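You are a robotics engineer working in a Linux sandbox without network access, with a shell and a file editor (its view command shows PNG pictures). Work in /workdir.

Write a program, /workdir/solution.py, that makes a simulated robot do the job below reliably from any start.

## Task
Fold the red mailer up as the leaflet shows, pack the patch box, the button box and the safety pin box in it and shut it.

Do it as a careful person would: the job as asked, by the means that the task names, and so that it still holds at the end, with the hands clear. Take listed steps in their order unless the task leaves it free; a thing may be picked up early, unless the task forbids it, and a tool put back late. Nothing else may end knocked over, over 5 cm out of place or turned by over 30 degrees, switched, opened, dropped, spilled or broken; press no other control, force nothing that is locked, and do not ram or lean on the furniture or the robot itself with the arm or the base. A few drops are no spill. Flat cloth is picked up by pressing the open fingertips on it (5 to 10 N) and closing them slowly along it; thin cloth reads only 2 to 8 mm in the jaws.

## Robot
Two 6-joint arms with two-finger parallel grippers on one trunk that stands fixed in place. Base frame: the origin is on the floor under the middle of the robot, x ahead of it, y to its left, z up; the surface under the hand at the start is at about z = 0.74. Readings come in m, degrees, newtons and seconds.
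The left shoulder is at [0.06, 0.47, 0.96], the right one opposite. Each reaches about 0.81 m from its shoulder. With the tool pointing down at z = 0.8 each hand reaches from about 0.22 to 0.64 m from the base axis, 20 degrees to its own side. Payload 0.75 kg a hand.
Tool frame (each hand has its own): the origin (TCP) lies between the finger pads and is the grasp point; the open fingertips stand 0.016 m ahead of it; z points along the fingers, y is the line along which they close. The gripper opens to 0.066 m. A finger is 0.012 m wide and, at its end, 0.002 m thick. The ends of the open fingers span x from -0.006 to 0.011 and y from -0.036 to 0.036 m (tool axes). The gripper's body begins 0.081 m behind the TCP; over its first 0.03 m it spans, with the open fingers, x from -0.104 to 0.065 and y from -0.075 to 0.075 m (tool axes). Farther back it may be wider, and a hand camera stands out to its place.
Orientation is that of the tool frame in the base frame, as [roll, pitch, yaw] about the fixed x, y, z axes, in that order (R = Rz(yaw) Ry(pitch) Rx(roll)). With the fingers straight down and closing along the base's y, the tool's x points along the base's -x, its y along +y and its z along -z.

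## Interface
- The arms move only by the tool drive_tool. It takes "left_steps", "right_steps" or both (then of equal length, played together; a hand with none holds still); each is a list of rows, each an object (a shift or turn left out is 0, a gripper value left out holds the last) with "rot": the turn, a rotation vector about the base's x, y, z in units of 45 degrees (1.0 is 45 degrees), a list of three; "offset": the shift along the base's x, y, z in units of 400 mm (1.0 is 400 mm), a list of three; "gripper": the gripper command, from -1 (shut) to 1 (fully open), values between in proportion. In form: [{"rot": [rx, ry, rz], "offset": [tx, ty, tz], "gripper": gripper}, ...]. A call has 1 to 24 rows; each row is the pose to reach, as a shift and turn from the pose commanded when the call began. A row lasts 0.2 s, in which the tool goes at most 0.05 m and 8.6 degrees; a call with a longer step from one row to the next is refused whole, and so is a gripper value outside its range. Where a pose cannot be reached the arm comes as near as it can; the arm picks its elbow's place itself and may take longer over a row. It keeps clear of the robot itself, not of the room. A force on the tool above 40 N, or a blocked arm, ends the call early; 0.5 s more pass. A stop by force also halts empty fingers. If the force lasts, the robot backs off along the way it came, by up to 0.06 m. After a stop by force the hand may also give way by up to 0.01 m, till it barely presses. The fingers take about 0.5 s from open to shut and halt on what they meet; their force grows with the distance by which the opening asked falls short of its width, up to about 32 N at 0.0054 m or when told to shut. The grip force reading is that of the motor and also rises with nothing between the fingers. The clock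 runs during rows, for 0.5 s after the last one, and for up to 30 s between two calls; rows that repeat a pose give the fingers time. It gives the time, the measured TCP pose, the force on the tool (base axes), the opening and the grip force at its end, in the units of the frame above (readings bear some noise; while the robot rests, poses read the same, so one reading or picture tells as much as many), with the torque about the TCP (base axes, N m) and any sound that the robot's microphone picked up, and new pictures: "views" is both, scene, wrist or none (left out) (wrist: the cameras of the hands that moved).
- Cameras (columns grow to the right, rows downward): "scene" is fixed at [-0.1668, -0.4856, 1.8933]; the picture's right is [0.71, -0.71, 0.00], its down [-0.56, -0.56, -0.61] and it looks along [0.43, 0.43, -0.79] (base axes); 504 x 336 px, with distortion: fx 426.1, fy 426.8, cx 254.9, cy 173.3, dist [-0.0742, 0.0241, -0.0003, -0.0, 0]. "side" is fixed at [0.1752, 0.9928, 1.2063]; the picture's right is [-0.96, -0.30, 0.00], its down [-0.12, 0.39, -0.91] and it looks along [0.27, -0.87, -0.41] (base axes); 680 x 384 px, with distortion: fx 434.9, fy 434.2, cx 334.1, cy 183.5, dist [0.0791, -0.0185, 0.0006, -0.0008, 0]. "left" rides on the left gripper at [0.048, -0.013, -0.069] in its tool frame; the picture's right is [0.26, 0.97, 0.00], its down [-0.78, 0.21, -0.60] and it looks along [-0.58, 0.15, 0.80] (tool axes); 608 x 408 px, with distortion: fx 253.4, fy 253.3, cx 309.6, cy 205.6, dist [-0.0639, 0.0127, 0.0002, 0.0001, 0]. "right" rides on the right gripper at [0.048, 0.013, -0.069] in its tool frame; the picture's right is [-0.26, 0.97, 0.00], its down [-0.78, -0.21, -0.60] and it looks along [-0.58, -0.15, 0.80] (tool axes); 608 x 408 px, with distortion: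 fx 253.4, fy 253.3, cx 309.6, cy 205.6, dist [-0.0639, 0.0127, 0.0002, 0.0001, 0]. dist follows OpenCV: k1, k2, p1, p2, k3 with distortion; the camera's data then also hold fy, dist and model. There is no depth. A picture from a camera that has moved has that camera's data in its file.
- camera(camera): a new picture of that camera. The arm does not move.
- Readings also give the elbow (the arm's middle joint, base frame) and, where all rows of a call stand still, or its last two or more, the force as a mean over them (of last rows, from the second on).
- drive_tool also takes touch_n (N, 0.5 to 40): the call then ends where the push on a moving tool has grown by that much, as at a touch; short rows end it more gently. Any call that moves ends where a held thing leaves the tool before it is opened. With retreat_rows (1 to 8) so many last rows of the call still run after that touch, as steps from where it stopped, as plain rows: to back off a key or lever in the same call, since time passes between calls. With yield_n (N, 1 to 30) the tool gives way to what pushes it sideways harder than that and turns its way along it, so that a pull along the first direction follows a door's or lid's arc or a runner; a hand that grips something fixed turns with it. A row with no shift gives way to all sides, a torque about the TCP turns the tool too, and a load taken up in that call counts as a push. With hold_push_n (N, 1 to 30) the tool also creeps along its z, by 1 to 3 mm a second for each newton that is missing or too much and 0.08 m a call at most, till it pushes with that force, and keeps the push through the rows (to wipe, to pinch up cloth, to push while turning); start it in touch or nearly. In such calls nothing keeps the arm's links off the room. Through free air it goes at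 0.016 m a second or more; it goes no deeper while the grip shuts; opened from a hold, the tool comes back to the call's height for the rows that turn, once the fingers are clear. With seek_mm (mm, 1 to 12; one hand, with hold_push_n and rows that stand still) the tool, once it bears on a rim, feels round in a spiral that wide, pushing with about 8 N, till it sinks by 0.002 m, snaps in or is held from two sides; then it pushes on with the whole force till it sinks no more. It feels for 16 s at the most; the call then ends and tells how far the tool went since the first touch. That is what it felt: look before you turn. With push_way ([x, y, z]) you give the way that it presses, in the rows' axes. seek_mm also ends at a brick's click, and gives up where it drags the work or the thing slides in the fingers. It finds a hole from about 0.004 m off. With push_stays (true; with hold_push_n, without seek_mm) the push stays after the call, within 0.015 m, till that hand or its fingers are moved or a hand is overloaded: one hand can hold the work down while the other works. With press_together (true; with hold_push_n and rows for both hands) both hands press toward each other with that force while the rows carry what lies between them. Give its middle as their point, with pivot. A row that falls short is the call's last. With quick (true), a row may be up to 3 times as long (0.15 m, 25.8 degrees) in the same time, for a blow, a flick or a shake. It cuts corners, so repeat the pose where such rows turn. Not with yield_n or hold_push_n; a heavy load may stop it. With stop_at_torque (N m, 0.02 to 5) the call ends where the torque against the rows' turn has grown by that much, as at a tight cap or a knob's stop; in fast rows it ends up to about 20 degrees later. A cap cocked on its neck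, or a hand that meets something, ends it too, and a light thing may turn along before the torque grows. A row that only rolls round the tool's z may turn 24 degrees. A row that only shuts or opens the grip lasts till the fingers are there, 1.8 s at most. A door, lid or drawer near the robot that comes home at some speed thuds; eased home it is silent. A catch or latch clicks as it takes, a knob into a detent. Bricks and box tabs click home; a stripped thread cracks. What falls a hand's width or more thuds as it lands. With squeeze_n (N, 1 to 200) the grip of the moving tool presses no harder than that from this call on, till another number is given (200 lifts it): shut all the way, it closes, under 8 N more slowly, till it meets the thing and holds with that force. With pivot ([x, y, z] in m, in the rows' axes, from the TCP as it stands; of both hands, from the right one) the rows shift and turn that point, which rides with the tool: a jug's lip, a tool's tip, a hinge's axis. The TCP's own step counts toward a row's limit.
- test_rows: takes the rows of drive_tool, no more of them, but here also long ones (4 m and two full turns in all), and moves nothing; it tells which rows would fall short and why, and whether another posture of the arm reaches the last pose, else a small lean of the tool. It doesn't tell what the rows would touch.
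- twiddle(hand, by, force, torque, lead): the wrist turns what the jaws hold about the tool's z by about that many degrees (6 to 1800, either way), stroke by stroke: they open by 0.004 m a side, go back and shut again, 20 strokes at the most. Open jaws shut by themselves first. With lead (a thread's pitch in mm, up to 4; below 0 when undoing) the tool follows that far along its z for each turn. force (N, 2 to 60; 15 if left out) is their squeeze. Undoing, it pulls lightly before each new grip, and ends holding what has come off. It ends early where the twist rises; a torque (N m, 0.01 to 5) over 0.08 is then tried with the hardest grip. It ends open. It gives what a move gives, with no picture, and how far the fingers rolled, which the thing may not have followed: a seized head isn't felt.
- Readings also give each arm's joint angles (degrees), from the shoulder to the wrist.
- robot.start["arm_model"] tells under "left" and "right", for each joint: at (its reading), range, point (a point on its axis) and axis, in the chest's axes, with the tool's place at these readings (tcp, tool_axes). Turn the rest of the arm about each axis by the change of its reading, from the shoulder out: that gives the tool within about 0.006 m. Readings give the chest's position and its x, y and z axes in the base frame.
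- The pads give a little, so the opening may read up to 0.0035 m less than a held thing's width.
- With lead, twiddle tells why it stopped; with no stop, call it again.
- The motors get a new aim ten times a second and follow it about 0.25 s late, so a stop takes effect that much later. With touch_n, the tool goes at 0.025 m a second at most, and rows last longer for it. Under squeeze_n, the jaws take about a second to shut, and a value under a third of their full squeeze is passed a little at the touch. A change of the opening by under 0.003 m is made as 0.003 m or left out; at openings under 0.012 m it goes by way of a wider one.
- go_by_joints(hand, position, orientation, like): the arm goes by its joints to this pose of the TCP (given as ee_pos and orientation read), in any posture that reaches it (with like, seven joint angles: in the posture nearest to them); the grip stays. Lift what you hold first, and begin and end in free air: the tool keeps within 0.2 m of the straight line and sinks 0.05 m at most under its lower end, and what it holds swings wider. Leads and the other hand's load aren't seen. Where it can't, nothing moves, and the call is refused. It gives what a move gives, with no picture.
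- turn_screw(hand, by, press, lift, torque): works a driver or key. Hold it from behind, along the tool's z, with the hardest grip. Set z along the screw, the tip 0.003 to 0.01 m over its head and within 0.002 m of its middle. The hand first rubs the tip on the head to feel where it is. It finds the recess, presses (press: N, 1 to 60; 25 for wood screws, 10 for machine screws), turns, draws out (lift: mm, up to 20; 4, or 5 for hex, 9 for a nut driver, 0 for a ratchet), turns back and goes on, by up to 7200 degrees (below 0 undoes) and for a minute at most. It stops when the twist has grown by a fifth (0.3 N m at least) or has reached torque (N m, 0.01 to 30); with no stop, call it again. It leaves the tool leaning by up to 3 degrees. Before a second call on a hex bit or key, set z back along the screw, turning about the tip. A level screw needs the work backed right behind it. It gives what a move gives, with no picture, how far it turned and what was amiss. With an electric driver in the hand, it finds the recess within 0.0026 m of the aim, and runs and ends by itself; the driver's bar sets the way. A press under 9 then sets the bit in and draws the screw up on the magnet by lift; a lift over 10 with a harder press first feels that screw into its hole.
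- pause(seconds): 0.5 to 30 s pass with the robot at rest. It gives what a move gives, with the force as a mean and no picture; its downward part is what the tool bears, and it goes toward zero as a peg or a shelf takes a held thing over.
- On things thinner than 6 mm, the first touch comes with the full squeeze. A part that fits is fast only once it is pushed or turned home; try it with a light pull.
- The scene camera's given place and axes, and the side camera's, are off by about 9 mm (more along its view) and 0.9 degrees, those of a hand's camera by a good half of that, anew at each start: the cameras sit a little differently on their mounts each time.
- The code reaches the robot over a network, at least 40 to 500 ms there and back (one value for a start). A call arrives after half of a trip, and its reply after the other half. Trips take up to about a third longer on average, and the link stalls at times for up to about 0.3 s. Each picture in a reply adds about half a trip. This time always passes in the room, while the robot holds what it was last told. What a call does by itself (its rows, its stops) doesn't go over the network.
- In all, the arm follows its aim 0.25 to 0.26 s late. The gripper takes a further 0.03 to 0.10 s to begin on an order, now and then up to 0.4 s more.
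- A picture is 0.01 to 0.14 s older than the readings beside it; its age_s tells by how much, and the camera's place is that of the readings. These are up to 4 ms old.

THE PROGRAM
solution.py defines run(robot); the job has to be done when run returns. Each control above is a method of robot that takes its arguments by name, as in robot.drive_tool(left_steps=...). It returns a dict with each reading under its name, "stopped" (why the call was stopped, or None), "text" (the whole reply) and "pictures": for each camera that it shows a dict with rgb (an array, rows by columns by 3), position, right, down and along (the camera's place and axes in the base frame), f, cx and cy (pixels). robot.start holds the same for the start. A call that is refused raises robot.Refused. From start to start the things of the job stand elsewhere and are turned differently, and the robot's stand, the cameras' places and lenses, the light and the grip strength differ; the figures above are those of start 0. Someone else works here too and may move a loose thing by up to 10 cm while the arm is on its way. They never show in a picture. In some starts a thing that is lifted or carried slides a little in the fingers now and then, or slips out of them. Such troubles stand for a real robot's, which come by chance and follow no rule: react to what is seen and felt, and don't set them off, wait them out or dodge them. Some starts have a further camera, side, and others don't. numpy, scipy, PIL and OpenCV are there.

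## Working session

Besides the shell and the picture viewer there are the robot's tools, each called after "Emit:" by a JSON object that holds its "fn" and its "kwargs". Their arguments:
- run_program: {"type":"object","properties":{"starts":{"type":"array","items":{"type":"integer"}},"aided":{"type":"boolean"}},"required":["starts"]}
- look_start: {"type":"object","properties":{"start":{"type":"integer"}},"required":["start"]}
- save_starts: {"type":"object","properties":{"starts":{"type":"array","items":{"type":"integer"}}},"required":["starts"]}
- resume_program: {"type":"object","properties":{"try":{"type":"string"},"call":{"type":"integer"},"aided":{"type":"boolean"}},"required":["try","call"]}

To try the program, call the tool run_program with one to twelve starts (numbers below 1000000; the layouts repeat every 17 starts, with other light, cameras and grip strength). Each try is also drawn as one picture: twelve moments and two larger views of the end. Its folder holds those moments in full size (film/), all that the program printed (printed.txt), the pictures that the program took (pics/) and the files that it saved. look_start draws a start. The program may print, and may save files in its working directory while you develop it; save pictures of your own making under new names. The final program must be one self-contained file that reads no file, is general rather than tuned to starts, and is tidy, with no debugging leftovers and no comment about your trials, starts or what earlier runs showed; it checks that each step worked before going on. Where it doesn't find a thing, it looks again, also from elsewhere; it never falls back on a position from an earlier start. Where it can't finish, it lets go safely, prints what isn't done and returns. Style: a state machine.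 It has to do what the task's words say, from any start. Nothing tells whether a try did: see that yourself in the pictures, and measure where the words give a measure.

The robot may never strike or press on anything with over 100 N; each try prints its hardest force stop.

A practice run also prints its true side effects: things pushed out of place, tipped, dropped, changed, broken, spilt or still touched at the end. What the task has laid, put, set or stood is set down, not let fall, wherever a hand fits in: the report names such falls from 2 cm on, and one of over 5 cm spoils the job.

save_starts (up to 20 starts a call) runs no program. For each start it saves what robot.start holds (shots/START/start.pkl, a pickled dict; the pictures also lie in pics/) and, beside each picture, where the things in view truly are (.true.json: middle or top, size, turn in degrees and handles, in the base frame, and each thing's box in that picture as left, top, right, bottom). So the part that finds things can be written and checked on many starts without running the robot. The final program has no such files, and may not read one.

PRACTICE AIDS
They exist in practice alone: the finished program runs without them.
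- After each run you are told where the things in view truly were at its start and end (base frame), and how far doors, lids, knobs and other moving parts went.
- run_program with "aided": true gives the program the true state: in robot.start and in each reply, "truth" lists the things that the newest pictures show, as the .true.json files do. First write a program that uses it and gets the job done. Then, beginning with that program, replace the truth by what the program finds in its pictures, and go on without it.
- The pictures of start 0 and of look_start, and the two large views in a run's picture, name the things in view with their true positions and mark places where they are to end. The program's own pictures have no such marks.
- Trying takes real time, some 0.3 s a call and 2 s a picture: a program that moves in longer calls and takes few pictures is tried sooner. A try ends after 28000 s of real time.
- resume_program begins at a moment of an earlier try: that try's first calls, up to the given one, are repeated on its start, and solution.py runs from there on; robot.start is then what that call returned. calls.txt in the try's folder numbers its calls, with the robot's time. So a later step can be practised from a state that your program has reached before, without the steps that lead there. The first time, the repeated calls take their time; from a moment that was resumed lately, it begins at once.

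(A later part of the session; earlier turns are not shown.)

```bash
cd /workdir; cat dev2.py; for f in lg.py sv.py sb.py sa.py dryf.py cs.py ed.py pin.py; do echo "#### $f"; cat $f; done
```

```text
# appended to the real program in dev builds: logging, truth comparison, checkpoints
import sys; sys.path.insert(0,'/workdir')
import lab, pickle, time
NAMES={'front':'front wall','back':'back wall','lid':'lid','tuck':'tuck flap'}
for _s,_w in (('l','left'),('r','right')):
    NAMES.update({_s+'fe':_w+' front ear',_s+'be':_w+' back ear',_s+'w':_w+' lid wing',_s+'o':_w+' outer wall',_s+'t':_w+' wall top',_s+'i':_w+' inner wall'})
def exact_place(T):
    m=T['red mailer']; pl=Place(m['centre'][0],m['centre'][1],m['yaw']+90); U=[(0,0)]; V=[m['centre'][:2]]
    for n,u in (('front wall',(-59,0)),('back wall',(59,0)),('left outer wall',(0,98.3)),('right outer wall',(0,-98.3))):
        if n in T: U.append(u); V.append(T[n]['pivot'][:2])
    U=A(U)/1000; V=A(V); f=least_squares(lambda x:np.append((U@rz(x[2])[:2,:2].T+x[:2]-V).ravel(),(x[2]-pl.yaw)*.001),[pl.x,pl.y,pl.yaw]); return Place(*f.x)
class Dev(Job):
    def true(self):
        P=self.rig.robot; return {k:P.ALL[n]['now'] for k,n in NAMES.items() if n in P.ALL}
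    def perr(self):
        T=self.rig.robot.ALL
        if 'red mailer' not in T: return '(%.3f %.3f %.0f)'%(self.place.x,self.place.y,self.place.yaw)
        e=exact_place(T); return '(%.3f %.3f %.0f) err %.1f %.1f %.1f'%(e.x,e.y,e.yaw,*e.local(self.place.t)[:2],self.place.yaw-e.yaw)+(' tilt%d'%T['red mailer']['tilt'] if T['red mailer']['tilt'] else '')
    def survey(self,*arms,**g):
        P=self.rig.robot; before=(self.place,dict(self.angles)); look=self.rig.look; got=[]
        self.rig.look=lambda *e:(got.append(look(*e)),got[-1])[1]
        try: best=super().survey(*arms,**g)
        finally: del self.rig.look
        t=self.true(); ks=[k for k in self.angles if k in g or (k in('front','back','lid') and abs(self.angles[k])>3) or abs(t.get(k,self.angles[k])-self.angles[k])>5]
        print('   [%d] survey %s h%d/%d v%.1f '%(P.n,self.perr(),best['hits'],best['sought'],best['vague']*1000)+' '.join('%s=%.0f%s'%(k,self.angles[k],'/%.0f'%t[k] if k in t else '') for k in ks))
        pickle.dump(dict(n=P.n,views=[dict(v.__dict__,rgb=v.rgb.astype('uint8')) for v in got[0]],place=before[0].__dict__,angles=before[1],guess=g,true=t,T=dict(P.ALL)),open('sv_%04d.pkl'%P.n,'wb'))
        return best
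    def pinches(self,arm,a,b):
        ok=super().pinches(arm,a,b); print('   [%d] width %.1f%s'%(self.rig.robot.n,arm.width*1000,'' if ok else ' !!')); return ok
    def take_sights(self,c):
        ok=super().take_sights(c); print('   sights',[len(e.sights) for e in (self.scene,*self.rig.arms)],'fingers',[len(a.finger_fits) for a in self.rig.arms],'miss %.2f'%MISS[-1] if MISS else '',self.place and self.perr(),self.left.offsets,self.right.offsets); return ok
    def boxes(self):
        T=self.rig.robot.ALL; out=[]
        for b in self.cartons:
            if b.centre is None: continue
            s='%s (%.3f %.3f %.0f)'%(b.name[:3],*b.centre[:2],wrap(b.yaw,180))
            if b.name in T: t=T[b.name]; s+=' err %s'%np.append((b.centre-t['centre'])*1e3,wrap(b.yaw-t['yaw'],180)).round()+(' tilt%d'%t['tilt'] if t.get('tilt') else '')
            out.append(s)
        return '; '.join(out)
    def attempt(self,state):
        name=state.name; P=self.rig.robot
        if name=='look at the mailer': super().attempt(state); return
        i=[s[0] for s in self.states()].index(name)
        if STOP and name==STOP: raise Trouble('dev stop')
        print('[%d] t=%.0f #%d %s'%(P.n,P.time,i,name)); lab.save2(self,P.n,i)
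        ok=super().attempt(state)
        if 'box' in name: print('   ',self.boxes())
        if not ok: print('   FAILED',name,' '.join('%s=%.0f'%kv for kv in self.true().items() if abs(kv[1])>3))
        return ok
MISS=[]; _cal=calibrate
def calibrate(*a):
    r=_cal(*a); MISS.append(r[1]); return r
def recal(job):
    if job.places:
        job.places,m=calibrate((job.scene,*job.rig.arms),job.places); print('recal %.2f'%m)
        for a in job.rig.arms: a.goal=a.tip(a.aim)
_settle=Rig.settle; SET=[]
def _s(self,arm):
    log=[]; mv=self.move
    def note(): log.append(dict(n=self.robot.n,side=arm.side,e=arm.tip()[0]-arm.goal[0],q=arm.q.copy(),aim=arm.solve(*arm.goal,arm.aim),way=arm.way.copy(),trim=arm.trim.copy(),cmd=arm.inverse(*arm.command,arm.q),load=arm.loads(arm.q)))
    self.move=lambda *a,**k:(mv(*a,**k),note()); note()
    try: _settle(self,arm)
    finally: del self.move
    SET.append(log); pickle.dump(SET,open('settle.pkl','wb'))
    if np.linalg.norm(log[-1]['e'])>.0025: print('   [%d] unsettled'%self.robot.n,log[-1]['e']*1e3)
Rig.settle=_s
def body(P):
    PROXY.append(P)
    if RESUME:
        job,i=lab.load2(*RESUME,P,globals()); job.holds={k:(globals()[v[0]],v[1][-2::-1]) if isinstance(v[0],str) else v for k,v in job.holds.items()}; [a.__dict__.setdefault('clicks',2*(job.angles[a.side[0]+'i']>80)) for a in job.rig.arms]; job.__dict__.setdefault('misses',0); [b.__dict__.setdefault('on_card',b.centre is not None and b.centre[2]>.7495) for b in job.cartons]; job.work(i if START is None else START)
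    else: Dev(P).work()
def run(robot): lab.main(robot,body)
_fit=Carton.fit; PROXY=[]
def _cfit(self,views,centre,yaw,held=False):
    ok=_fit(self,views,centre,yaw,held)
    if PROXY:
        P=PROXY[0]; pickle.dump(dict(views=[dict(v.__dict__,rgb=v.rgb.astype('uint8')) for v in views],name=self.name,centre=centre,yaw=yaw,held=held,ok=ok,T=P.ALL.get(self.name)),open('bx_%04d_%s.pkl'%(P.n,self.name[:3]),'wb'))
        if not ok: print('   [%d] no fit %s'%(P.n,self.name))
    return ok
Carton.fit=_cfit
#### lg.py
"lg.py run a b : calls a..b of a run with truth angles"
import sys,pickle,glob,numpy as np,lab
L=pickle.load(open(lab.rd(sys.argv[1])+'/log.pkl','rb')); a,b=int(sys.argv[2]),int(sys.argv[3])
for e in L:
    if a<=e['n']<=b:
        r=e['r']; kw=e['kw']; h='left' if 'left_steps' in kw or kw.get('hand')=='left' else 'right' if 'right_steps' in kw or kw.get('hand')=='right' else None
        s='%d %s t=%s'%(e['n'],e['name'][:5],r.get('time_s'))
        if h: s+=' %s%s'%(h[0],len(kw.get(h+'_steps',[])) or '')
        for k in ('left','right'):
            if k+'_width' in r and (h in (k,None) or len(sys.argv)>4): s+=' %s w%.1f F%s'%(k[0].upper(),r[k+'_width']*1e3,np.round(r[k+'_contact_force']).astype(int))
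        T={t['name'].replace('red mailer ',''):t for t in r.get('truth') or []}
        if 'red mailer' in T: m=T['red mailer']; s+=' @%s %s t%s'%(np.round(np.array(m['centre'])*1e3).astype(int),m['yaw']+90,m['tilt'])
        s+=' '+' '.join('%s=%.0f'%(lab.short(k),v['now']) for k,v in T.items() if abs(v.get('now',0))>1.5)
        print(s, r.get('stopped') or '')
#### sv.py
"sv.py run n... : redo surveys, overlay (fit cyan/yellow) into v/a.png"
import sys,pickle,lab,solution
from solution import *
def load(f):
    d=pickle.load(open(f,'rb')); V=[]
    for x in d['views']:
        v=View.__new__(View); v.__dict__.update(x); v.rgb=v.rgb.astype('float32'); V.append(v)
    d['V']=V; d['pl']=Place(d['place']['x'],d['place']['y'],d['place']['yaw']); return d
def draw(v,place,ang,sc=2):
    im=cv2.resize((255*(v.rgb/255)**.7).astype('uint8')[...,::-1],None,fx=sc,fy=sc,interpolation=cv2.INTER_CUBIC); M=Mailer(); Rs,ts=M.frames([place.x,place.y,place.yaw]+[ang.get(k,0) for k in M.names[1:]])
    for (rate,part,P,al,ac),col in zip(M.edges(v,Rs,ts),((255,255,0),(0,255,255))):
        for u in v.project(P): cv2.circle(im,tuple(((u+.5)*sc-.5).round().astype(int)),1,col,-1)
    return im
def redo(d):
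    B=Bench.__new__(Bench); B.place=d['pl']; B.angles=dict(d['angles']); B.scene=None
    class R: look=staticmethod(lambda *e:d['V'])
    B.rig=R; return B,B.survey(*[None]*(len(d['V'])-1),**d['guess'])
if __name__=='__main__':
    rows=[]
    for n in sys.argv[2:]:
        d=load(lab.rd(sys.argv[1])+'/sv_%04d.pkl'%int(n)); B,b=redo(d); print(n,b['hits'],b['sought'],{k:(round(a),round(d['true'].get(k,999)),b['share'][k]) for k,a in b['angles'].items() if abs(a)>3})
        ims=[draw(v,b['place'],b['angles'],1.5) for v in d['V']]; H=max(i.shape[0] for i in ims); rows.append(np.hstack([np.pad(i,((0,H-i.shape[0]),(0,0),(0,0))) for i in ims]))
    W=max(r.shape[1] for r in rows); cv2.imwrite('v/a.png',np.vstack([np.pad(r,((0,0),(0,W-r.shape[1]),(0,0))) for r in rows]))
#### sb.py
"sb.py runs... : all surveys again; prints those with errors"
from sv import *
import glob,time,multiprocessing as mp
cv2.setNumThreads(1)
def one(f):
    d=load(f); t=time.time()
    try: B,b=redo(d)
    except Trouble: return f,'TROUBLE',None
    e=exact_place(d['T']); T=d['true']
    bad={k:'%.0f/%.0f'%(a,T[k]) for k,a in B.angles.items() if k in T and abs(a-T[k])>(3 if k in('front','back','lid') else 6) and (k in d['guess'] or k in('front','back','lid') or abs(a-d['angles'][k])>5)}
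    return f,'s%d/%d t%.0f %s %s'%(b['score'],b['sought'],time.time()-t,'tilt' if d['T']['red mailer']['tilt'] else '',bad),(A([*e.local(B.place.t)[:2],B.place.yaw-e.yaw]),bool(bad))
if __name__=='__main__':
  with mp.Pool(2) as P:
    for run in sys.argv[1:]:
        R=P.map(one,sorted(glob.glob(lab.rd(run)+'/sv_*.pkl'))); med=np.median([r[2][0] for r in R if r[2]],0); print(run,len(R),'median',med.round(1))
        for f,s,x in R:
            if not x or x[1] or abs(x[0]-med).max()>2.5: print('  ',f[-8:-4],s,x and (x[0]-med).round(1))
#### sa.py
"sa.py run n : per-start results of a survey"
from sv import *
for n in sys.argv[2:]:
    d=load(lab.rd(sys.argv[1])+'/sv_%04d.pkl'%int(n)); g=d['guess']; A0=d['angles']
    loose={k:1.0 if abs(a)<4 else 3.0 for k,a in A0.items()}|dict.fromkeys(g,10.0)
    for a in [A0|dict(zip(g,v)) for v in zip(*g.values())]+[A0|d['true']]:
        b=fit_mailer(d['V'],d['pl'],a,loose); print(n,[round(a[k]) for k in g],b['hits'],b['score'],{k:round(v) for k,v in b['angles'].items() if k in g or k in('front','back','lid')},{k:int(v) for k,v in b['wrong'].items() if v>3})
#### dryf.py
"dryf.py run ck [state] [stop] : mock from a checkpoint"
import sys,dry,lab,mock,core,glob,pickle
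from core import *
run,n=sys.argv[1],int(sys.argv[2]); G=dict(vars(core),Dev=dry.Dry); d=lab.rd(run); s=int(d.split('start')[1])
i,o=pickle.load(open(d+'/ck_%04d.pkl'%n,'rb')); J=lab.thaw(o,G); J.holds={k:(G[v[0]],v[1][-2::-1]) if isinstance(v[0],str) else v for k,v in J.holds.items()}
[a.__dict__.setdefault('clicks',2*(J.angles[a.side[0]+'i']>80)) for a in J.rig.arms]; J.rig.robot=lab.Proxy(mock.Mock(s,J.rig)); mock.Mock.job=J
if len(sys.argv)>4:
    att=J.attempt
    def attempt(name,*a):
        if name.name==sys.argv[4]: sys.exit()
        return att(name,*a)
    J.attempt=attempt
J.work(int(sys.argv[3]) if len(sys.argv)>3 else i)
#### cs.py
"cs.py run ck : calibration residuals"
import sys,pickle,lab,solution
from solution import *
np.set_printoptions(precision=1,suppress=True,linewidth=170)
i,o=pickle.load(open(lab.rd(sys.argv[1])+'/ck_%04d.pkl'%int(sys.argv[2]),'rb')); J=lab.thaw(o,vars(solution))
for eye in (J.scene,J.left,J.right):
    if eye.side!='scene':
        print(eye.side,'off',eye.offsets,'shift',eye.shift*1e3,'lens',(eye.lens_t-eye.lens_given[1])*1e3,np.degrees(rotv(eye.lens_R@eye.lens_given[0].T)),'tip',(eye.lens_t+eye.lens_R@eye.tip_t)*1e3,np.degrees(rotv(eye.lens_R@eye.tip_R)))
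        F=A(eye.finger_fits); print(np.c_[F[:,:3]*1e3,np.degrees(F[:,3:])])
    for q,index,fit,root in eye.sights:
        t,R=eye.camera(q); pl=J.places[index]; dR=R.T@pl.R@fit['R'].T; v=np.append(R.T@(pl.t-t)-dR@fit['t'],rotv(dR))
        print(eye.side,index,fit['hits'],fit['found'],'z',root@v,'mm',(pl.t-t-R@fit['t'])*1e3,'deg',np.degrees(R@v[3:]))
#### ed.py
def sub(f,a,b,n=1):
    f=__import__('glob').glob('/workdir/src/'+f+'*.py')[0] if '.' not in f else f
    s=open(f).read(); assert s.count(a)>=1,(f,a); assert n==0 or s.count(a)==1,('ambiguous',f,a); open(f,'w').write(s.replace(a,b))
#### pin.py
"pin.py run ck side panel a b : tip pose in the true frame of a panel, calls a..b"
import sys,pickle,glob,numpy as np,lab
from solution import *
run,ck,side,panel,a,b=sys.argv[1:7]; d=lab.rd(run); cr,cn=ck.split(':') if ':' in ck else (run,ck)
import solution
i,o=pickle.load(open(lab.rd(cr)+'/ck_%04d.pkl'%int(cn),'rb')); J=lab.thaw(o,vars(solution)); arm=getattr(J,side); ALL={}
for e in pickle.load(open(d+'/log.pkl','rb')):
    r=e['r']; T={t['name'].replace('red mailer ',''):t for t in r.get('truth') or []}; ALL.update(T)
    if int(a)<=e['n']<=int(b) and 'left_width' in r:
        arm.read(r); p,R=arm.tip(); pl=exact_place(T) if 'red mailer' in T else J.place; ang={k:ALL[n]['now'] for k,n in NAMES.items() if n in ALL}
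        Rp,tp=panel_frames(ang)[panel]; loc=(pl.local(p)-tp*1000)@Rp; Rl=Rp.T@pl.R.T@R
        chain=[]; k=panel
        while k!='base': chain.append('%s=%.0f%s'%(k,ang.get(k,0),'' if NAMES[k] in T else '?')); k=PANELS[k][0]
        print(e['n'],'mailer',pl.local(p).round(),'panel',loc.round(),'z',Rl[:,2].round(2).tolist(),'y',Rl[:,1].round(2).tolist(),*chain,'w%.1f'%(arm.width*1e3))
```

```bash
cd /workdir; export OMP_NUM_THREADS=1 OPENBLAS_NUM_THREADS=1; cat dry.py mock.py; sed -n 1,200p runs/069_start12/out.txt | cut -c1-220 | tail -50
```

```text
"dry.py start [x y yaw] : the whole job on the kinematic mock"
import sys,pickle,numpy as np,lab,lib0,mock,chk,core
from core import *
lab.DRY=True; core.GIVE[:]=0
def free_map(s):
    S=pickle.load(open(f'shots/{s}/start.pkl','rb')); T=lib0.truth(s); m=T['red mailer']; pl=Place(*m['centre'][:2],m['yaw']+90); V={k:View(p) for k,p in S['pictures'].items()}; p0=find_blank([V['scene'],V['left'],V['right']]); free=np.zeros(GRID.shape[:2],bool)
    for k in ('left','scene'):
        f=fit_blank(V[k],p0); V[k].R=pl.R@f['R'].T; V[k].t=pl.t-V[k].R@f['t']; free|=bare_table(V[k])
    # fill the table rectangle on the near right, which the start pictures show badly
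    G=GRID; free|=(G[...,0]>pl.x-.148)&(G[...,0]<.6)&(G[...,1]>pl.y-.648)&(G[...,1]<.1)
    return free|under_mailer(pl.local(np.dstack([GRID,GRID[...,0]*0]))/1000,margin=.008)
class Dry(Job):
    station_given=None; start=0
    def take_sights(self,counts):
        for a in self.rig.arms: self.rest(a)
        if self.place is None:
            T=lib0.truth(self.start); m=T['red mailer']; self.place=Place(*m['centre'][:2],m['yaw']+90); self.free=free_map(self.start)
            for b in self.cartons: b.centre,b.yaw=A(T[b.name]['centre']),T[b.name]['yaw']
        n=[]
        for arm,c in zip(self.rig.arms,counts):
            ps=[self.gaze(arm,self.place.at(20,arm.s*50,0),*w) for w in SIGHTS[:c]]; n.append(sum(p is not None for p in ps))
            for p in ps:
                if p: self.rig.jump(arm,p)
            self.rest(arm)
        if n!=list(counts): print('   sights',n)
        return True
    def survey(self,*arms,**g): self.angles.update({k:v[0] for k,v in g.items()})
    def pinches(self,*a): return True
    def choose_station(self):
        st=self.station_given or super().choose_station(); print('   station',st.x,st.y,st.yaw); return st
    def attempt(self,state):
        name,step,args=state[:3]
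        if self.loud: print(name)
        mock.Mock.tag=name; [setattr(a,'clicks',2) for a in self.rig.arms if 'lock the '+a.side in name]; ok=super().attempt(state)
        if 'aside' in name: print('   ',name,args[0].centre*1000,round(wrap(args[0].yaw,180)),ok)
        return ok
    loud=True
    def look_inside(self,*b): super().look_inside(*b); return True
Rig.look=lambda s,*e:[View(s.robot.start['pictures']['scene'])]*len(e)
Carton.fit=lambda s,v,c,y,held=False:not held; Carton.find=lambda s,*a:True
core.bare_table=lambda v:False
def make(s,station=None):
    P=lab.Proxy(mock.Mock(s)); J=Dry(P); J.start=s; J.station_given=station; mock.Mock.job=J; return J
if __name__=='__main__':
    a=sys.argv; J=make(int(a[1]),Place(*map(float,a[2:5])) if len(a)>4 else None); J.work(); print('sim time %.0f calls %d'%(J.rig.robot._r.time,J.rig.robot.n))
    pickle.dump(mock.Mock.low,open('v/low.pkl','wb'))
"kinematic stand-in for offline path checks (no physics, no pictures); prints tight spots per call"
import pickle, numpy as np, core, lib0, chk, cv2
from scipy.spatial.transform import Rotation as Ro
class Mock:
    class Refused(Exception): pass
    job=None; quiet=False; shots=[]; low=[]; tag=''
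    def __init__(s,start=0,rig=None):
        s.start=pickle.load(open(f'/workdir/shots/{start}/start.pkl','rb')); s.start['truth']=list(lib0.truth(start).values())
        s.a={h:core.Arm(h,s.start) for h in ('left','right')}; s.state={k:v for k,v in s.start.items() if k not in('arm_model',)}; s.g={'left':1,'right':1}; s.time=0; s.said=None
        if rig:
            for a in rig.arms: s.a[a.side].command=a.command; s.a[a.side].q=a.q.copy(); s.g[a.side]=a.grip/.033-1
            s.update()
    def update(s):
        for h,a in s.a.items():
            p,R=a.forward(a.q); s.state.update({h+'_ee_pos':p.tolist(),h+'_orientation':Ro.from_matrix(R).as_euler('xyz',degrees=True).tolist(),h+'_joint angles':np.insert(a.q,2,0).tolist(),h+'_width':(s.g[h]+1)*.033})
    def now(s): return [a.q.copy() for a in s.a.values()],[(g+1)*.033 for g in s.g.values()]
    def check(s,trace,tag):
        j=Mock.job
        if j is None or Mock.quiet or j.place is None: return
        for qs,ws in trace[::3] if 'right' in Mock.tag else []:
            P=np.vstack(list(chk.cloud(j.rig.arms[1],qs[1],ws[1]).values())); Mock.low.append((Mock.tag,P[P[:,2]<.77]))
        worst={}
        for qs,ws in trace[::-1][::4]:
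            for k,v in chk.state(j.rig.arms,qs,ws,j.place,j.angles).items(): worst[k]=min(v,worst.get(k,1e9))
        mv=[h for i,h in enumerate('LR') if np.ptp([t[0][i] for t in trace],axis=0).max()>.5]
        out=[f'{k}={v:.0f}' for k,v in worst.items() if (k[0] in mv or k=='hands' or ':R.' in k) and (v<((8 if tag=='jump' else -1) if '.f' in k else 8) if ':' in k else v<(25 if k=='hands' else 12))]
        for i,h in enumerate('LR'):
            Q=np.array([t[0][i] for t in trace])
            if np.ptp(Q,axis=0).max()>.5:
                if Q[:,1].max()>64: out.append(f'{h}.q2={Q[:,1].max():.0f}')
                if abs(Q[:,4]).min()<15: out.append(f'{h}.q6={abs(Q[:,4]).min():.0f}')
                if abs(Q[:,5]).max()>160: out.append(f'{h}.q7={abs(Q[:,5]).max():.0f}')
                if abs(Q[:,3]).max()>120: out.append(f'{h}.q5={abs(Q[:,3]).max():.0f}')
        if out and out!=s.said: print('      ~',tag,' '.join(out))
        s.said=out
    def snap(s):
        j=Mock.job; Mock.shots.append(chk.draw(j.rig.arms,*s.now(),j.place,j.angles)); S=Mock.shots+[Mock.shots[0]*0]*(len(Mock.shots)%1); cv2.imwrite('/workdir/v/a.png',np.vstack(S))
    def drive_tool(s,**kw):
        c0={h:a.command for h,a in s.a.items()}; trace=[s.now()]; n=len(kw.get('left_steps') or kw.get('right_steps')); s.time+=n*.2+.8
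        for i in range(n):
            for h,a in s.a.items():
                if not kw.get(h+'_steps'): continue
                p0,R0=c0[h]; row=kw[h+'_steps'][i]
                a.command=(p0+np.array(row['offset'])*.4,core.rotm(np.array(row['rot'])*np.pi/4)@R0); q=a.inverse(*a.command,a.q); s.g[h]=row['gripper']
                if q is None or np.any(q<a.limits[:,0]) or np.any(q>a.limits[:,1]): print('MOCK: out of reach',h,q); continue
                if abs(q-a.q).max()>25: print('MOCK: jump',h,a.q,q)
                G=a.loads(q); q=q+core.SAG_PER_LOAD*G; pl=core.PLAY+core.PLAY_PER_LOAD*abs(G); a.q=np.clip(a.q,q-pl,q+pl)
            trace.append(s.now())
        s.check(trace,'drive'); s.update(); return dict(s.state)
    def go_by_joints(s,hand,position,orientation,like=None):
        a=s.a[hand]; a.command=(np.array(position),Ro.from_euler('xyz',orientation,degrees=True).as_matrix()); q=a.inverse(*a.command,np.delete(np.array(like),2)); q0=a.q; trace=[]; s.time+=3
        G=a.loads(q); q=q+core.SAG_PER_LOAD*G; pl=core.PLAY+core.PLAY_PER_LOAD*abs(G); q=np.clip(q0,q-pl,q+pl)
        for t in np.linspace(0,1,31): a.q=q0+(q-q0)*t; trace.append(s.now())
        s.check(trace,'jump'); s.update(); return dict(s.state)
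    def camera(s,camera): return dict(s.state)
    def pause(s,seconds): return dict(s.state)
[113] t=213 #4 set the safety pin box aside
   [126] width 39.0
   [130] width 39.0
    pat (0.539 -0.204 -0) err [ 2.  1. -0. -0.]; but (0.506 -0.272 0) err [ 3.  2. -1.  0.]; saf (0.499 -0.337 0) err [ 3.  2. -2.  0.]
[137] t=262 #5 slide the blank
   [142] survey (0.419 0.298 4) err 0.4 0.9 0.1 h538/632 v0.7 
   [155] survey (0.438 0.176 31) err 1.3 0.9 0.1 h539/636 v1.0 
   [160] survey (0.438 0.176 31) err 2.2 1.0 0.2 h446/591 v0.8 
   [175] survey (0.439 0.156 29) err 1.3 0.9 0.2 h545/640 v1.0 
[175] t=325 #6 measure the blank
   sights [4, 12, 13] fingers [11, 12] miss 0.43 (0.439 0.156 29) err 1.0 0.6 0.2 [ 0.3  0.1 -0.3 -1.4  0.5  5.8] [ 0.8 -0.1  0.2 -1.7 -1.1  0.7]
[219] t=392 #7 lift the wing
   [230] survey (0.439 0.156 29) err 1.2 0.7 0.2 h363/447 v0.9 
   [236] width 58.8
   [238] width 58.8
[241] t=445 #8 fold the back wall
   [249] width 1.8
   [259] survey (0.433 0.153 30) err 0.7 0.0 -0.2 h502/679 v0.9 back=85/84 lid=9/8
[259] t=508 #9 lift the front edge
   [263] survey (0.433 0.153 30) err 0.9 -0.4 -0.2 h420/556 v1.1 back=85/84 lid=9/10
   [270] width 60.3
   [272] width 60.1
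[275] t=544 #10 fold the front wall
   [281] width 6.5
   [289] survey (0.444 0.157 27) err 0.6 -0.6 0.1 h599/778 v1.0 front=87/87 back=84/84 lid=9/10
[289] t=588 #11 shift the tray
   [294] width 2.1
   [301] survey (0.377 0.009 0) err 0.9 1.3 0.0 h444/636 v1.0 front=87/86 back=82/82 lid=11/11
[301] t=616 #12 fold the left front ear
   [314] survey (0.377 0.010 0) err 0.8 0.7 -0.1 h504/732 v1.0 front=79/78 back=82/82 lid=11/11 lfe=91/89
[314] t=651 #13 fold the left back ear
Stopped while trying to fold the left back ear: the left hand cannot reach [0.4 0.1 0.8]
   FAILED fold the left back ear front=78 back=82 lid=11 lfe=89 lbe=-9 rfe=-9 rbe=-13
   [327] survey (0.377 0.010 0) err 1.1 0.3 -0.0 h827/1075 v0.6 front=79/78 back=82/82 lid=11/11
   [331] survey (0.377 0.010 0) err 1.1 0.4 -0.0 h827/1074 v0.6 front=79/78 back=82/82 lid=11/11 lbe=-10/-9
[331] t=679 #13 fold the left back ear
Stopped while trying to fold the left back ear: the left hand cannot reach [0.4 0.1 0.8]
   FAILED fold the left back ear front=78 back=82 lid=11 lfe=89 lbe=-9 rfe=-9 rbe=-13
   [350] survey (0.378 0.010 0) err 0.7 0.4 -0.0 h824/1073 v0.6 front=79/78 back=82/82 lid=11/11
   [354] survey (0.378 0.010 0) err 0.8 0.4 -0.0 h825/1071 v0.6 front=79/78 back=82/82 lid=11/11 lbe=-10/-9
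[354] t=719 #13 fold the left back ear
Stopped while trying to fold the left back ear: the left hand cannot reach [0.4 0.1 0.8]
   FAILED fold the left back ear front=78 back=82 lid=11 lfe=89 lbe=-9 rfe=-9 rbe=-13
   [370] survey (0.378 0.010 0) err 1.1 0.3 -0.0 h830/1075 v0.6 front=79/78 back=83/82 lid=11/11
   [374] survey (0.378 0.010 0) err 0.9 0.3 -0.0 h822/1074 v0.6 front=79/78 back=83/82 lid=11/11 lbe=-10/-9
[374] t=755 #13 fold the left back ear
Stopped while trying to fold the left back ear: the left hand cannot reach [0.4 0.1 0.8]
   FAILED fold the left back ear front=78 back=82 lid=11 lfe=89 lbe=-9 rfe=-9 rbe=-13
Gave up: could not fold the left back ear. Not done: fold the left back ear, fold the right front ear, fold the right back ear, lean the lid back, right the front wall, raise the right wall, roll the right wall, lock the
real time 2112 s
```

```bash
cd /workdir; export OMP_NUM_THREADS=1 OPENBLAS_NUM_THREADS=1; cat runs/069_start15/out.txt | cut -c1-220 | sed -n 15,70p; python3 lg.py 69.15 255 290
```

```text
   [125] width 39.0
   [129] width 39.0
    pat (0.498 -0.346 0) err [-0. -3.  1. -1.]; but (0.508 -0.274 0) err [ 0. -3. -1. -1.]; saf (0.540 -0.211 1) err [-1. -2.  1.  0.]
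[141] t=303 #5 slide the blank
   [146] survey (0.379 0.264 -10) err 3.0 -0.6 -0.3 h500/636 v0.8 
   [157] survey (0.438 0.156 30) err 0.8 -2.0 -0.3 h417/644 v1.0 
   [162] survey (0.438 0.156 30) err 1.1 -2.5 -0.4 h490/655 v0.8 
   [175] survey (0.441 0.173 30) err 0.4 -2.3 -0.3 h440/662 v0.9 
[175] t=365 #6 measure the blank
   sights [4, 12, 14] fingers [12, 12] miss 0.44 (0.441 0.173 30) err 0.6 -2.3 -0.3 [ 0.2 -0.2  0.3  0.8 -1.8  1.6] [-0.9 -0.1 -0.1  2.2  0.7  1. ]
[219] t=441 #7 lift the wing
   [231] survey (0.441 0.173 30) err 1.0 -2.6 -0.4 h347/452 v0.9 
   [236] width 60.0
   [238] width 60.0
[241] t=500 #8 fold the back wall
   [249] width 2.2
   [259] survey (0.437 0.172 31) err 0.4 -2.2 -0.4 h321/553 v1.0 back=83/82 lid=13/10
[259] t=566 #9 lift the front edge
   [263] survey (0.437 0.172 31) err 0.5 -3.1 -0.4 h252/424 v1.3 back=82/82 lid=14/14
   [267] width 59.5
   [269] width 59.5
[272] t=600 #10 fold the front wall
   [276] width 8.5
   [277] stopped: stopped in row 10 (left hand): the held thing left the tool; the commanded pose is now the measured one
   [286] survey (0.494 0.184 15) err -29.2 -85.8 4.8 h131/705 v6.6 front=85/43 back=85/78 lid=26/15 lo=16/-0 rfe=-13/1
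[286] t=646 #11 shift the tray
   [291] width 0.0 !!
   [297] survey (0.494 0.184 15) err -38.8 -87.8 1.6 h129/560 v5.5 front=81/43 back=85/78 lid=25/15 lo=16/-0 ro=-13/0
   FAILED shift the tray front=43 back=78 lid=15
   [302] survey (0.494 0.184 15) err -35.7 -36.3 -0.2 h225/620 v4.1 front=81/43 back=87/78 lid=25/15 tuck=-10/0 lo=16/-0 rbe=6/-3 ro=-13/0
[302] t=736 #11 shift the tray
   [305] width 0.0 !!
   [311] survey (0.494 0.184 15) err -38.8 -20.9 -0.0 h165/599 v2.4 front=82/43 back=98/78 lid=25/15 tuck=-10/0 lo=27/-0 lt=13/0 rbe=6/-3 ro=-13/0 ri=13/0
   FAILED shift the tray front=43 back=78 lid=15
   [316] survey (0.494 0.184 15) err -35.8 -12.1 -0.8 h254/688 v3.4 front=84/43 back=110/78 lid=25/15 tuck=-10/0 lo=27/-0 lt=25/0 rbe=17/-3 ro=-13/0 ri=13/0
[316] t=819 #11 shift the tray
   [319] width 0.0 !!
   [325] survey (0.494 0.184 15) err -37.5 -16.3 -0.2 h166/608 v3.0 front=81/43 back=99/78 lid=24/15 tuck=-10/0 lo=27/-0 lt=25/0 rbe=17/-3 ro=-13/0 ri=13/0
   FAILED shift the tray front=43 back=78 lid=15
   [330] survey (0.494 0.184 15) err -36.5 -14.8 -0.8 h242/674 v3.5 front=82/43 back=110/78 lid=25/15 tuck=-10/0 lo=27/-0 lt=25/0 rbe=17/-3 ro=-13/0 ri=24/0
[330] t=902 #11 shift the tray
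   [333] width 0.0 !!
   [339] survey (0.494 0.184 15) err -37.6 -12.6 -0.3 h167/595 v2.9 front=81/43 back=100/78 lid=23/15 tuck=-10/0 lo=27/-0 lt=25/0 rbe=17/-3 ro=-13/0 ri=24/0
   FAILED shift the tray front=43 back=78 lid=15
Gave up: could not shift the tray. Not done: shift the tray, fold the left front ear, fold the left back ear, fold the right front ear, fold the right back ear, lean the lid back, right the front wall, raise the right wa
real time 2508 s
255 drive t=561.0 l24 L w31.2 F[ 0  0 -2] @[437 172 742] 30.0 t0 rbe=-3 back=84 
256 go_by t=564.4 l L w31.2 F[-3  2 -1] @[437 172 742] 31.0 t0 rbe=-3 back=82 
257 pause t=565.9 L w31.2 F[-2  3 -1] R w66.0 F[ 2  2 21] @[437 172 742] 31.0 t0 rbe=-3 back=82 
258 camer t=None @[437 172 742] 31.0 t0 rbe=-3 back=82 
259 camer t=None @[437 172 742] 31.0 t0 rbe=-3 back=82 
260 drive t=570.6 l9 L w65.3 F[-2  3  0] @[437 172 742] 31.0 t0 rbe=-3 lid=14 back=82 
261 pause t=572.1 L w65.3 F[-2  3  0] R w66.0 F[ 2  3 22] @[437 172 742] 31.0 t0 rbe=-3 lid=14 back=82 
262 camer t=None @[437 172 742] 31.0 t0 rbe=-3 lid=14 back=82 
263 camer t=None @[437 172 742] 31.0 t0 rbe=-3 lid=14 back=82 
264 drive t=576.2 l7 L w65.3 F[ 0 -1  2] @[437 172 742] 31.0 t0 rbe=-3 back=82 lid=14 
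265 drive t=577.7 l3 L w65.3 F[-4  3  1] @[437 172 742] 31.0 t0 rbe=-3 back=82 lid=14 
266 drive t=579.7 l5 L w65.3 F[ 4 -2 19] @[437 172 742] 31.0 t0 rbe=-3 back=82 lid=14 
267 drive t=581.9 l6 L w59.5 F[-10   1  15] @[436 172 742] 31.0 t0 rbe=-3 back=82 lid=14 
268 drive t=585.7 l14 L w59.5 F[-6 -1 12] @[436 172 742] 31.0 t0 front=33 rbe=-3 back=82 lid=14 
269 pause t=593.7 L w59.5 F[-7 -2 12] R w66.0 F[ 2  2 21] @[436 172 742] 31.0 t0 front=34 rbe=-3 back=82 lid=14 
270 drive t=596.1 l5 L w50.8 F[-2 -5  3] @[438 172 742] 30.0 t0 front=17 rbe=-3 back=82 lid=14 
271 drive t=598.3 l6 L w65.8 F[ 0  0 -2] @[438 172 742] 30.0 t0 front=16 rbe=-3 back=82 lid=14 
272 drive t=600.3 l5 L w65.8 F[ 3 -3 -2] @[438 172 742] 30.0 t0 front=16 rbe=-3 lid=14 back=82 
273 drive t=603.6 l11 L w65.8 F[-1  3  0] @[438 172 742] 30.0 t0 front=16 rbe=-3 back=82 lid=14 
274 drive t=605.2 l3 L w65.8 F[ 0 -1  1] @[438 172 742] 30.0 t0 front=16 rbe=-3 back=82 lid=14 
275 drive t=607.9 l8 L w65.8 F[ 1 -5 -2] @[438 172 742] 30.0 t0 front=16 rbe=-3 back=82 lid=14 
276 drive t=611.1 l11 L w8.5 F[ 0 -3  0] @[439 171 761] 30.0 t6 ri=3 front=30 rt=4 ro=-2 rbe=-3 back=82 lid=14 
277 drive t=614.4 l11 L w2.2 F[0 0 0] @[438 172 755] 30.0 t4 ri=2 front=80 rt=3 rbe=-3 back=82 lid=14 stopped in row 10 (left hand): the held thing left the tool; the commanded pose is now the measured one
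278 go_by t=615.6 l L w2.2 F[-3  4 -1] @[438 172 755] 30.0 t4 ri=2 front=80 rt=3 rbe=-3 back=82 lid=14 
279 drive t=616.8 l1 L w2.2 F[-3  4  0] @[438 172 755] 30.0 t4 ri=2 front=82 rt=2 rbe=-3 back=82 lid=14 
280 drive t=620.9 l15 L w30.0 F[-3  3  2] @[494 184 741] 15.0 t0 front=43 rbe=-3 back=78 lid=15 
281 pause t=637.9 L w30.0 F[0 0 0] R w66.0 F[ 0 -1  0] @[494 184 741] 15.0 t0 front=43 rbe=-3 back=78 lid=15 
282 drive t=641.8 l15 L w30.0 F[ 0  1 -2] @[494 184 741] 15.0 t0 front=43 rbe=-3 lid=15 back=78 
283 drive t=644.6 l9 L w36.0 F[ 2 -3 -1] @[494 184 741] 15.0 t0 rbe=-3 front=43 back=78 lid=15 
284 pause t=646.1 L w36.0 F[ 2 -3  0] R w66.0 F[0 1 0] @[494 184 741] 15.0 t0 rbe=-3 front=43 back=78 lid=15 
285 camer t=None @[494 184 741] 15.0 t0 rbe=-3 front=43 back=78 lid=15 
286 camer t=None @[494 184 741] 15.0 t0 rbe=-3 front=43 back=78 lid=15 
287 drive t=680.8 r12 R w66.0 F[ 0  1 -2] @[494 184 741] 15.0 t0 rbe=-3 lid=15 back=78 front=43 
288 go_by t=683.3 r R w66.0 F[2 2 0] @[494 184 741] 15.0 t0 front=43 lid=15 back=78 lbe=-3 
289 go_by t=684.5 r R w66.0 F[2 0 1] @[494 184 741] 15.0 t0 front=43 lid=15 back=78 lbe=-3 
290 go_by t=686.0 l L w36.0 F[-1  3 -2] @[494 184 741] 15.0 t0 front=43 lid=15 back=78 lbe=-3 
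```

```bash
cd /workdir; export OMP_NUM_THREADS=1 OPENBLAS_NUM_THREADS=1; for d in runs/069_start* runs/063_start*; do s=${d##*start}; r=$(echo $d | sed 's/runs\/0*\([0-9]*\)_.*/\1/'); a=$(grep -m1 '#10 fold the front' $d/out.txt | sed 's/\[\([0-9]*\)\].*/\1/'); [ -z "$a" ] && continue; echo "== $r.$s"; python3 lg.py $r.$s $((a+3)) $((a+9)) | grep drive | sed 's/ [rl][a-z]*e=[-0-9]*//g; s/ lid=[-0-9]*//; s/ t=[0-9.]*//' | cut -c1-120 | tail -n +1 | head -5; done
```

```text
== 69.10
251 drive l3 L w66.0 F[-1  1 -3] @[436 159 742] 32.0 t0 front=16 back=84 
252 drive l3 L w66.0 F[0 0 0] @[436 159 742] 32.0 t0 front=16 back=84 
253 drive l3 L w66.0 F[-1  4  1] @[436 159 742] 32.0 t0 front=16 back=84 
254 drive l8 L w66.0 F[ 1 -5 -2] @[436 159 742] 32.0 t0 front=16 back=84 
255 drive l11 L w2.6 F[ 4 -2  0] @[434 158 750] 32.0 t3 front=39 rt=3 back=84 
== 69.12
278 drive l3 L w65.8 F[ 2 -4 -1] @[437 154 742] 29.0 t0 front=16 back=84 
279 drive l3 L w65.8 F[-1  4  2] @[437 154 742] 29.0 t0 front=16 back=84 
280 drive l8 L w65.8 F[ 1 -2 -2] @[437 154 742] 29.0 t0 front=16 back=84 
281 drive l11 L w6.5 F[ 1 -2  0] @[437 154 757] 29.0 t5 ri=3 front=32 rt=3 back=84 
282 drive l11 L w2.1 F[-3  4  0] @[436 154 754] 29.0 t5 front=82 rt=2 ro=2 back=84 
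== 69.14
268 drive l8 L w65.9 F[ 2 -4 -2] @[426 184 742] 33.0 t0 front=16 back=83 
269 drive l11 L w7.8 F[ 1 -2  0] @[426 183 760] 33.0 t6 ri=3 front=31 rt=3 back=83 
270 drive l11 L w2.3 F[-4  4 -1] @[426 184 754] 33.0 t4 ri=2 front=81 rt=2 back=83 
271 drive l15 L w29.5 F[-15   6  18] @[427 184 741] 33.0 t0 front=142 back=83 
273 drive l15 L w30.0 F[ 0  0 -1] @[427 184 742] 33.0 t0 front=89 back=83 
== 69.15
275 drive l8 L w65.8 F[ 1 -5 -2] @[438 172 742] 30.0 t0 front=16 back=82 
276 drive l11 L w8.5 F[ 0 -3  0] @[439 171 761] 30.0 t6 ri=3 front=30 rt=4 ro=-2 back=82 
277 drive l11 L w2.2 F[0 0 0] @[438 172 755] 30.0 t4 ri=2 front=80 rt=3 back=82 stopped in row 10 (left hand): the held 
279 drive l1 L w2.2 F[-3  4  0] @[438 172 755] 30.0 t4 ri=2 front=82 rt=2 back=82 
280 drive l15 L w30.0 F[-3  3  2] @[494 184 741] 15.0 t0 front=43 back=78 
== 69.16
274 drive l3 L w66.0 F[0 3 2] @[429 164 742] 30.0 t0 front=17 back=82 
275 drive l3 L w66.0 F[ 2 -5 -2] @[429 164 742] 30.0 t0 front=17 back=82 
276 drive l8 L w66.0 F[ 1 -5 -2] @[429 164 742] 30.0 t0 front=17 back=82 
277 drive l11 L w7.5 F[ 2 -3  0] @[430 163 759] 30.0 t4 ri=4 front=31 rt=4 ro=-3 back=82 
278 drive l11 L w2.4 F[-2  2 -1] @[429 164 753] 31.0 t3 ri=2 front=82 rt=2 ro=-2 back=82 
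== 69.18
284 drive l3 L w66.0 F[ 1 -5 -3] @[415 185 742] 32.0 t0 front=16 back=82 
285 drive l8 L w66.0 F[ 1 -4 -3] @[415 185 742] 32.0 t0 front=16 back=82 
286 drive l11 L w7.9 F[ 1 -2  0] @[415 184 761] 32.0 t6 ri=3 front=31 rt=4 back=82 
287 drive l11 L w2.3 F[-4  5  1] @[414 183 757] 32.0 t5 ri=2 front=82 rt=3 back=82 
288 drive l15 L w29.4 F[-15   8  19] @[417 186 741] 31.0 t0 front=142 back=82 
== 69.3
251 drive l11 L w2.7 F[ 1 -3 -1] @[430 173 751] 38.0 t2 ri=2 front=39 rt=3 ro=-2 back=84 
252 drive l11 L w1.9 F[-2  0 -3] @[430 173 749] 38.0 t3 front=83 rt=2 back=84 
253 drive l15 L w29.2 F[-10   0  18] @[435 177 741] 36.0 t0 front=142 back=84 
255 drive l15 L w29.6 F[ 0 -1 -2] @[436 177 742] 36.0 t0 front=88 back=84 
256 drive l9 L w35.7 F[ 2 -4  0] @[436 177 742] 36.0 t0 front=88 lw=-2 
== 69.30
263 drive l11 L w8.5 F[ 2 -4  1] @[437 160 761] 28.0 t6 ri=4 front=29 rt=4 back=81 
264 drive l11 L w2.2 F[-4  3  1] @[436 160 754] 28.0 t5 ri=2 front=81 rt=2 back=81 
265 drive l15 L w30.0 F[-14   8  17] @[442 163 741] 26.0 t0 front=142 back=81 
267 drive l15 L w30.3 F[ 0  1 -2] @[442 163 742] 26.0 t0 front=88 back=81 
268 drive l9 L w36.3 F[ 2 -3  0] @[442 163 742] 26.0 t0 front=88 back=81 
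== 69.4
297 drive l8 L w66.0 F[ 1 -6 -2] @[428 167 742] 31.0 t0 front=16 back=85 
298 drive l11 L w7.8 F[ 2 -3  0] @[429 167 757] 31.0 t5 ri=2 front=30 rt=3 back=85 
299 drive l11 L w2.3 F[-4  5  0] @[428 167 752] 31.0 t4 front=82 rt=3 back=85 
300 drive l15 L w29.2 F[-15   7  20] @[431 168 741] 31.0 t0 front=142 back=85 
302 drive l15 L w29.7 F[ 1 -1 -2] @[431 168 742] 31.0 t0 front=90 back=85 
== 69.6
272 drive l8 L w65.9 F[ 1 -5 -2] @[432 169 742] 30.0 t0 front=16 back=83 
273 drive l11 L w6.7 F[ 1 -4 -1] @[432 168 760] 30.0 t6 ri=3 front=32 rt=4 back=83 
274 drive l11 L w2.1 F[-4  3 -2] @[432 168 755] 31.0 t4 ri=2 front=82 rt=3 back=83 
275 drive l15 L w29.6 F[-17   8  19] @[433 169 741] 30.0 t0 front=142 back=82 
277 drive l15 L w30.0 F[ 0  0 -3] @[434 169 742] 30.0 t0 front=89 back=82 
== 69.7
300 drive l8 L w65.7 F[ 1 -4 -3] @[441 172 742] 30.0 t0 front=16 back=83 
301 drive l11 L w7.8 F[ 3 -4  0] @[442 172 758] 30.0 t5 ri=3 front=30 rt=3 ro=-2 back=83 
302 drive l11 L w2.4 F[-1  2  0] @[441 172 755] 30.0 t5 ri=2 front=81 rt=2 back=83 
303 drive l15 L w29.7 F[-14   6  17] @[445 174 741] 29.0 t0 front=141 back=83 
305 drive l15 L w30.0 F[ 0  0 -3] @[446 174 742] 29.0 t0 front=88 back=83 
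== 69.8
259 drive l3 L w65.5 F[ 1 -4 -3] @[440 163 742] 31.0 t0 front=16 back=82 
260 drive l8 L w65.5 F[ 1 -5 -2] @[440 163 742] 31.0 t0 front=16 back=82 
261 drive l11 L w7.4 F[ 3 -4  0] @[441 162 759] 31.0 t4 ri=3 front=31 rt=4 ro=-3 back=82 
262 drive l11 L w2.3 F[-4  3  0] @[440 162 754] 31.0 t4 front=82 rt=3 back=82 
263 drive l15 L w30.0 F[-16   7  19] @[443 163 741] 31.0 t0 front=142 back=82 
== 63.0
275 drive l8 L w65.8 F[ 1 -5 -4] @[435 169 742] 30.0 t0 front=16 back=84 
276 drive l11 L w2.4 F[ 3 -1  0] @[433 168 753] 31.0 t3 ri=2 front=39 rt=3 back=83 
277 drive l11 L w2.0 F[-5  4  0] @[433 168 752] 31.0 t3 ri=2 front=84 rt=3 ro=-2 back=83 
278 drive l15 L w29.7 F[-16   8  19] @[441 171 741] 29.0 t0 front=142 back=83 
280 drive l15 L w29.9 F[-1 -1 -3] @[441 171 742] 29.0 t0 front=89 back=83 
== 63.1
359 drive l3 L w65.5 F[-1  4  2] @[423 188 742] 34.0 t0 front=20 back=82 
360 drive l3 L w65.5 F[ 1 -2 -3] @[423 188 742] 34.0 t0 front=20 back=82 
361 drive l3 L w65.5 F[0 2 0] @[423 188 742] 34.0 t0 front=20 back=82 
362 drive l3 L w65.5 F[-1  2  1] @[423 188 742] 34.0 t0 front=20 back=82 
363 drive l8 L w65.5 F[ 1 -5 -4] @[423 188 742] 34.0 t0 front=20 back=82 
== 63.11
268 drive l11 L w7.4 F[ 2 -4 -1] @[439 165 761] 30.0 t6 ri=4 front=32 rt=3 back=83 
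269 drive l11 L w2.0 F[-4  4 -1] @[438 165 755] 30.0 t4 ri=2 front=82 rt=2 back=83 
270 drive l15 L w30.0 F[-13   7  19] @[443 167 741] 29.0 t0 front=142 back=83 
272 drive l15 L w30.4 F[ 0  2 -2] @[443 167 742] 29.0 t0 front=89 back=83 
273 drive l9 L w36.4 F[ 2 -2  0] @[443 167 742] 29.0 t0 front=89 back=83 
== 63.13
284 drive l3 L w66.1 F[ 0 -1  2] @[437 151 742] 30.0 t0 front=16 back=84 
285 drive l3 L w66.1 F[ 0 -4 -3] @[437 151 742] 30.0 t0 front=16 back=84 
286 drive l3 L w66.1 F[-1  4  2] @[437 151 742] 30.0 t0 front=16 back=84 
287 drive l3 L w66.1 F[-2  5  2] @[437 151 742] 30.0 t0 front=16 back=84 
288 drive l8 L w66.1 F[ 1 -4 -2] @[437 151 742] 30.0 t0 front=16 back=84 
== 63.2
304 drive l3 L w65.6 F[0 3 2] @[423 157 742] 26.0 t0 front=17 back=84 
305 drive l8 L w65.6 F[ 0 -5 -3] @[423 157 742] 26.0 t0 front=17 back=84 
306 drive l11 L w8.0 F[ 3 -1  1] @[424 157 759] 26.0 t5 ri=4 front=31 rt=3 back=84 
307 drive l11 L w2.0 F[-4  3 -1] @[422 156 756] 27.0 t5 ri=2 front=83 rt=2 back=83 
308 drive l15 L w30.0 F[-15   9  18] @[429 158 741] 25.0 t0 front=142 back=83 
== 63.5
268 drive l11 L w7.8 F[ 1 -3  0] @[435 158 760] 30.0 t6 ri=3 front=32 rt=4 back=81 
269 drive l11 L w2.3 F[-3  1 -1] @[435 158 756] 30.0 t5 ri=2 front=82 rt=3 back=81 
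270 drive l15 L w29.8 F[-15   7  19] @[437 159 741] 29.0 t0 front=142 back=81 
272 drive l15 L w30.1 F[-1  0 -2] @[437 159 742] 29.0 t0 front=89 back=81 
273 drive l9 L w36.1 F[ 2 -3  0] @[437 159 742] 29.0 t0 front=89 
== 63.9
292 drive l8 L w66.0 F[ 1 -4 -3] @[424 175 742] 32.0 t0 front=16 back=84 
293 drive l11 L w2.9 F[ 2 -3  1] @[422 173 755] 33.0 t4 front=38 rt=4 back=84 
294 drive l11 L w1.9 F[-6  6  0] @[422 173 753] 33.0 t4 front=84 rt=3 back=84 
295 drive l15 L w29.2 F[-17   7  20] @[424 174 741] 32.0 t0 front=143 back=83 
297 drive l15 L w29.6 F[-1  1 -2] @[424 174 742] 32.0 t0 front=90 back=83 
```

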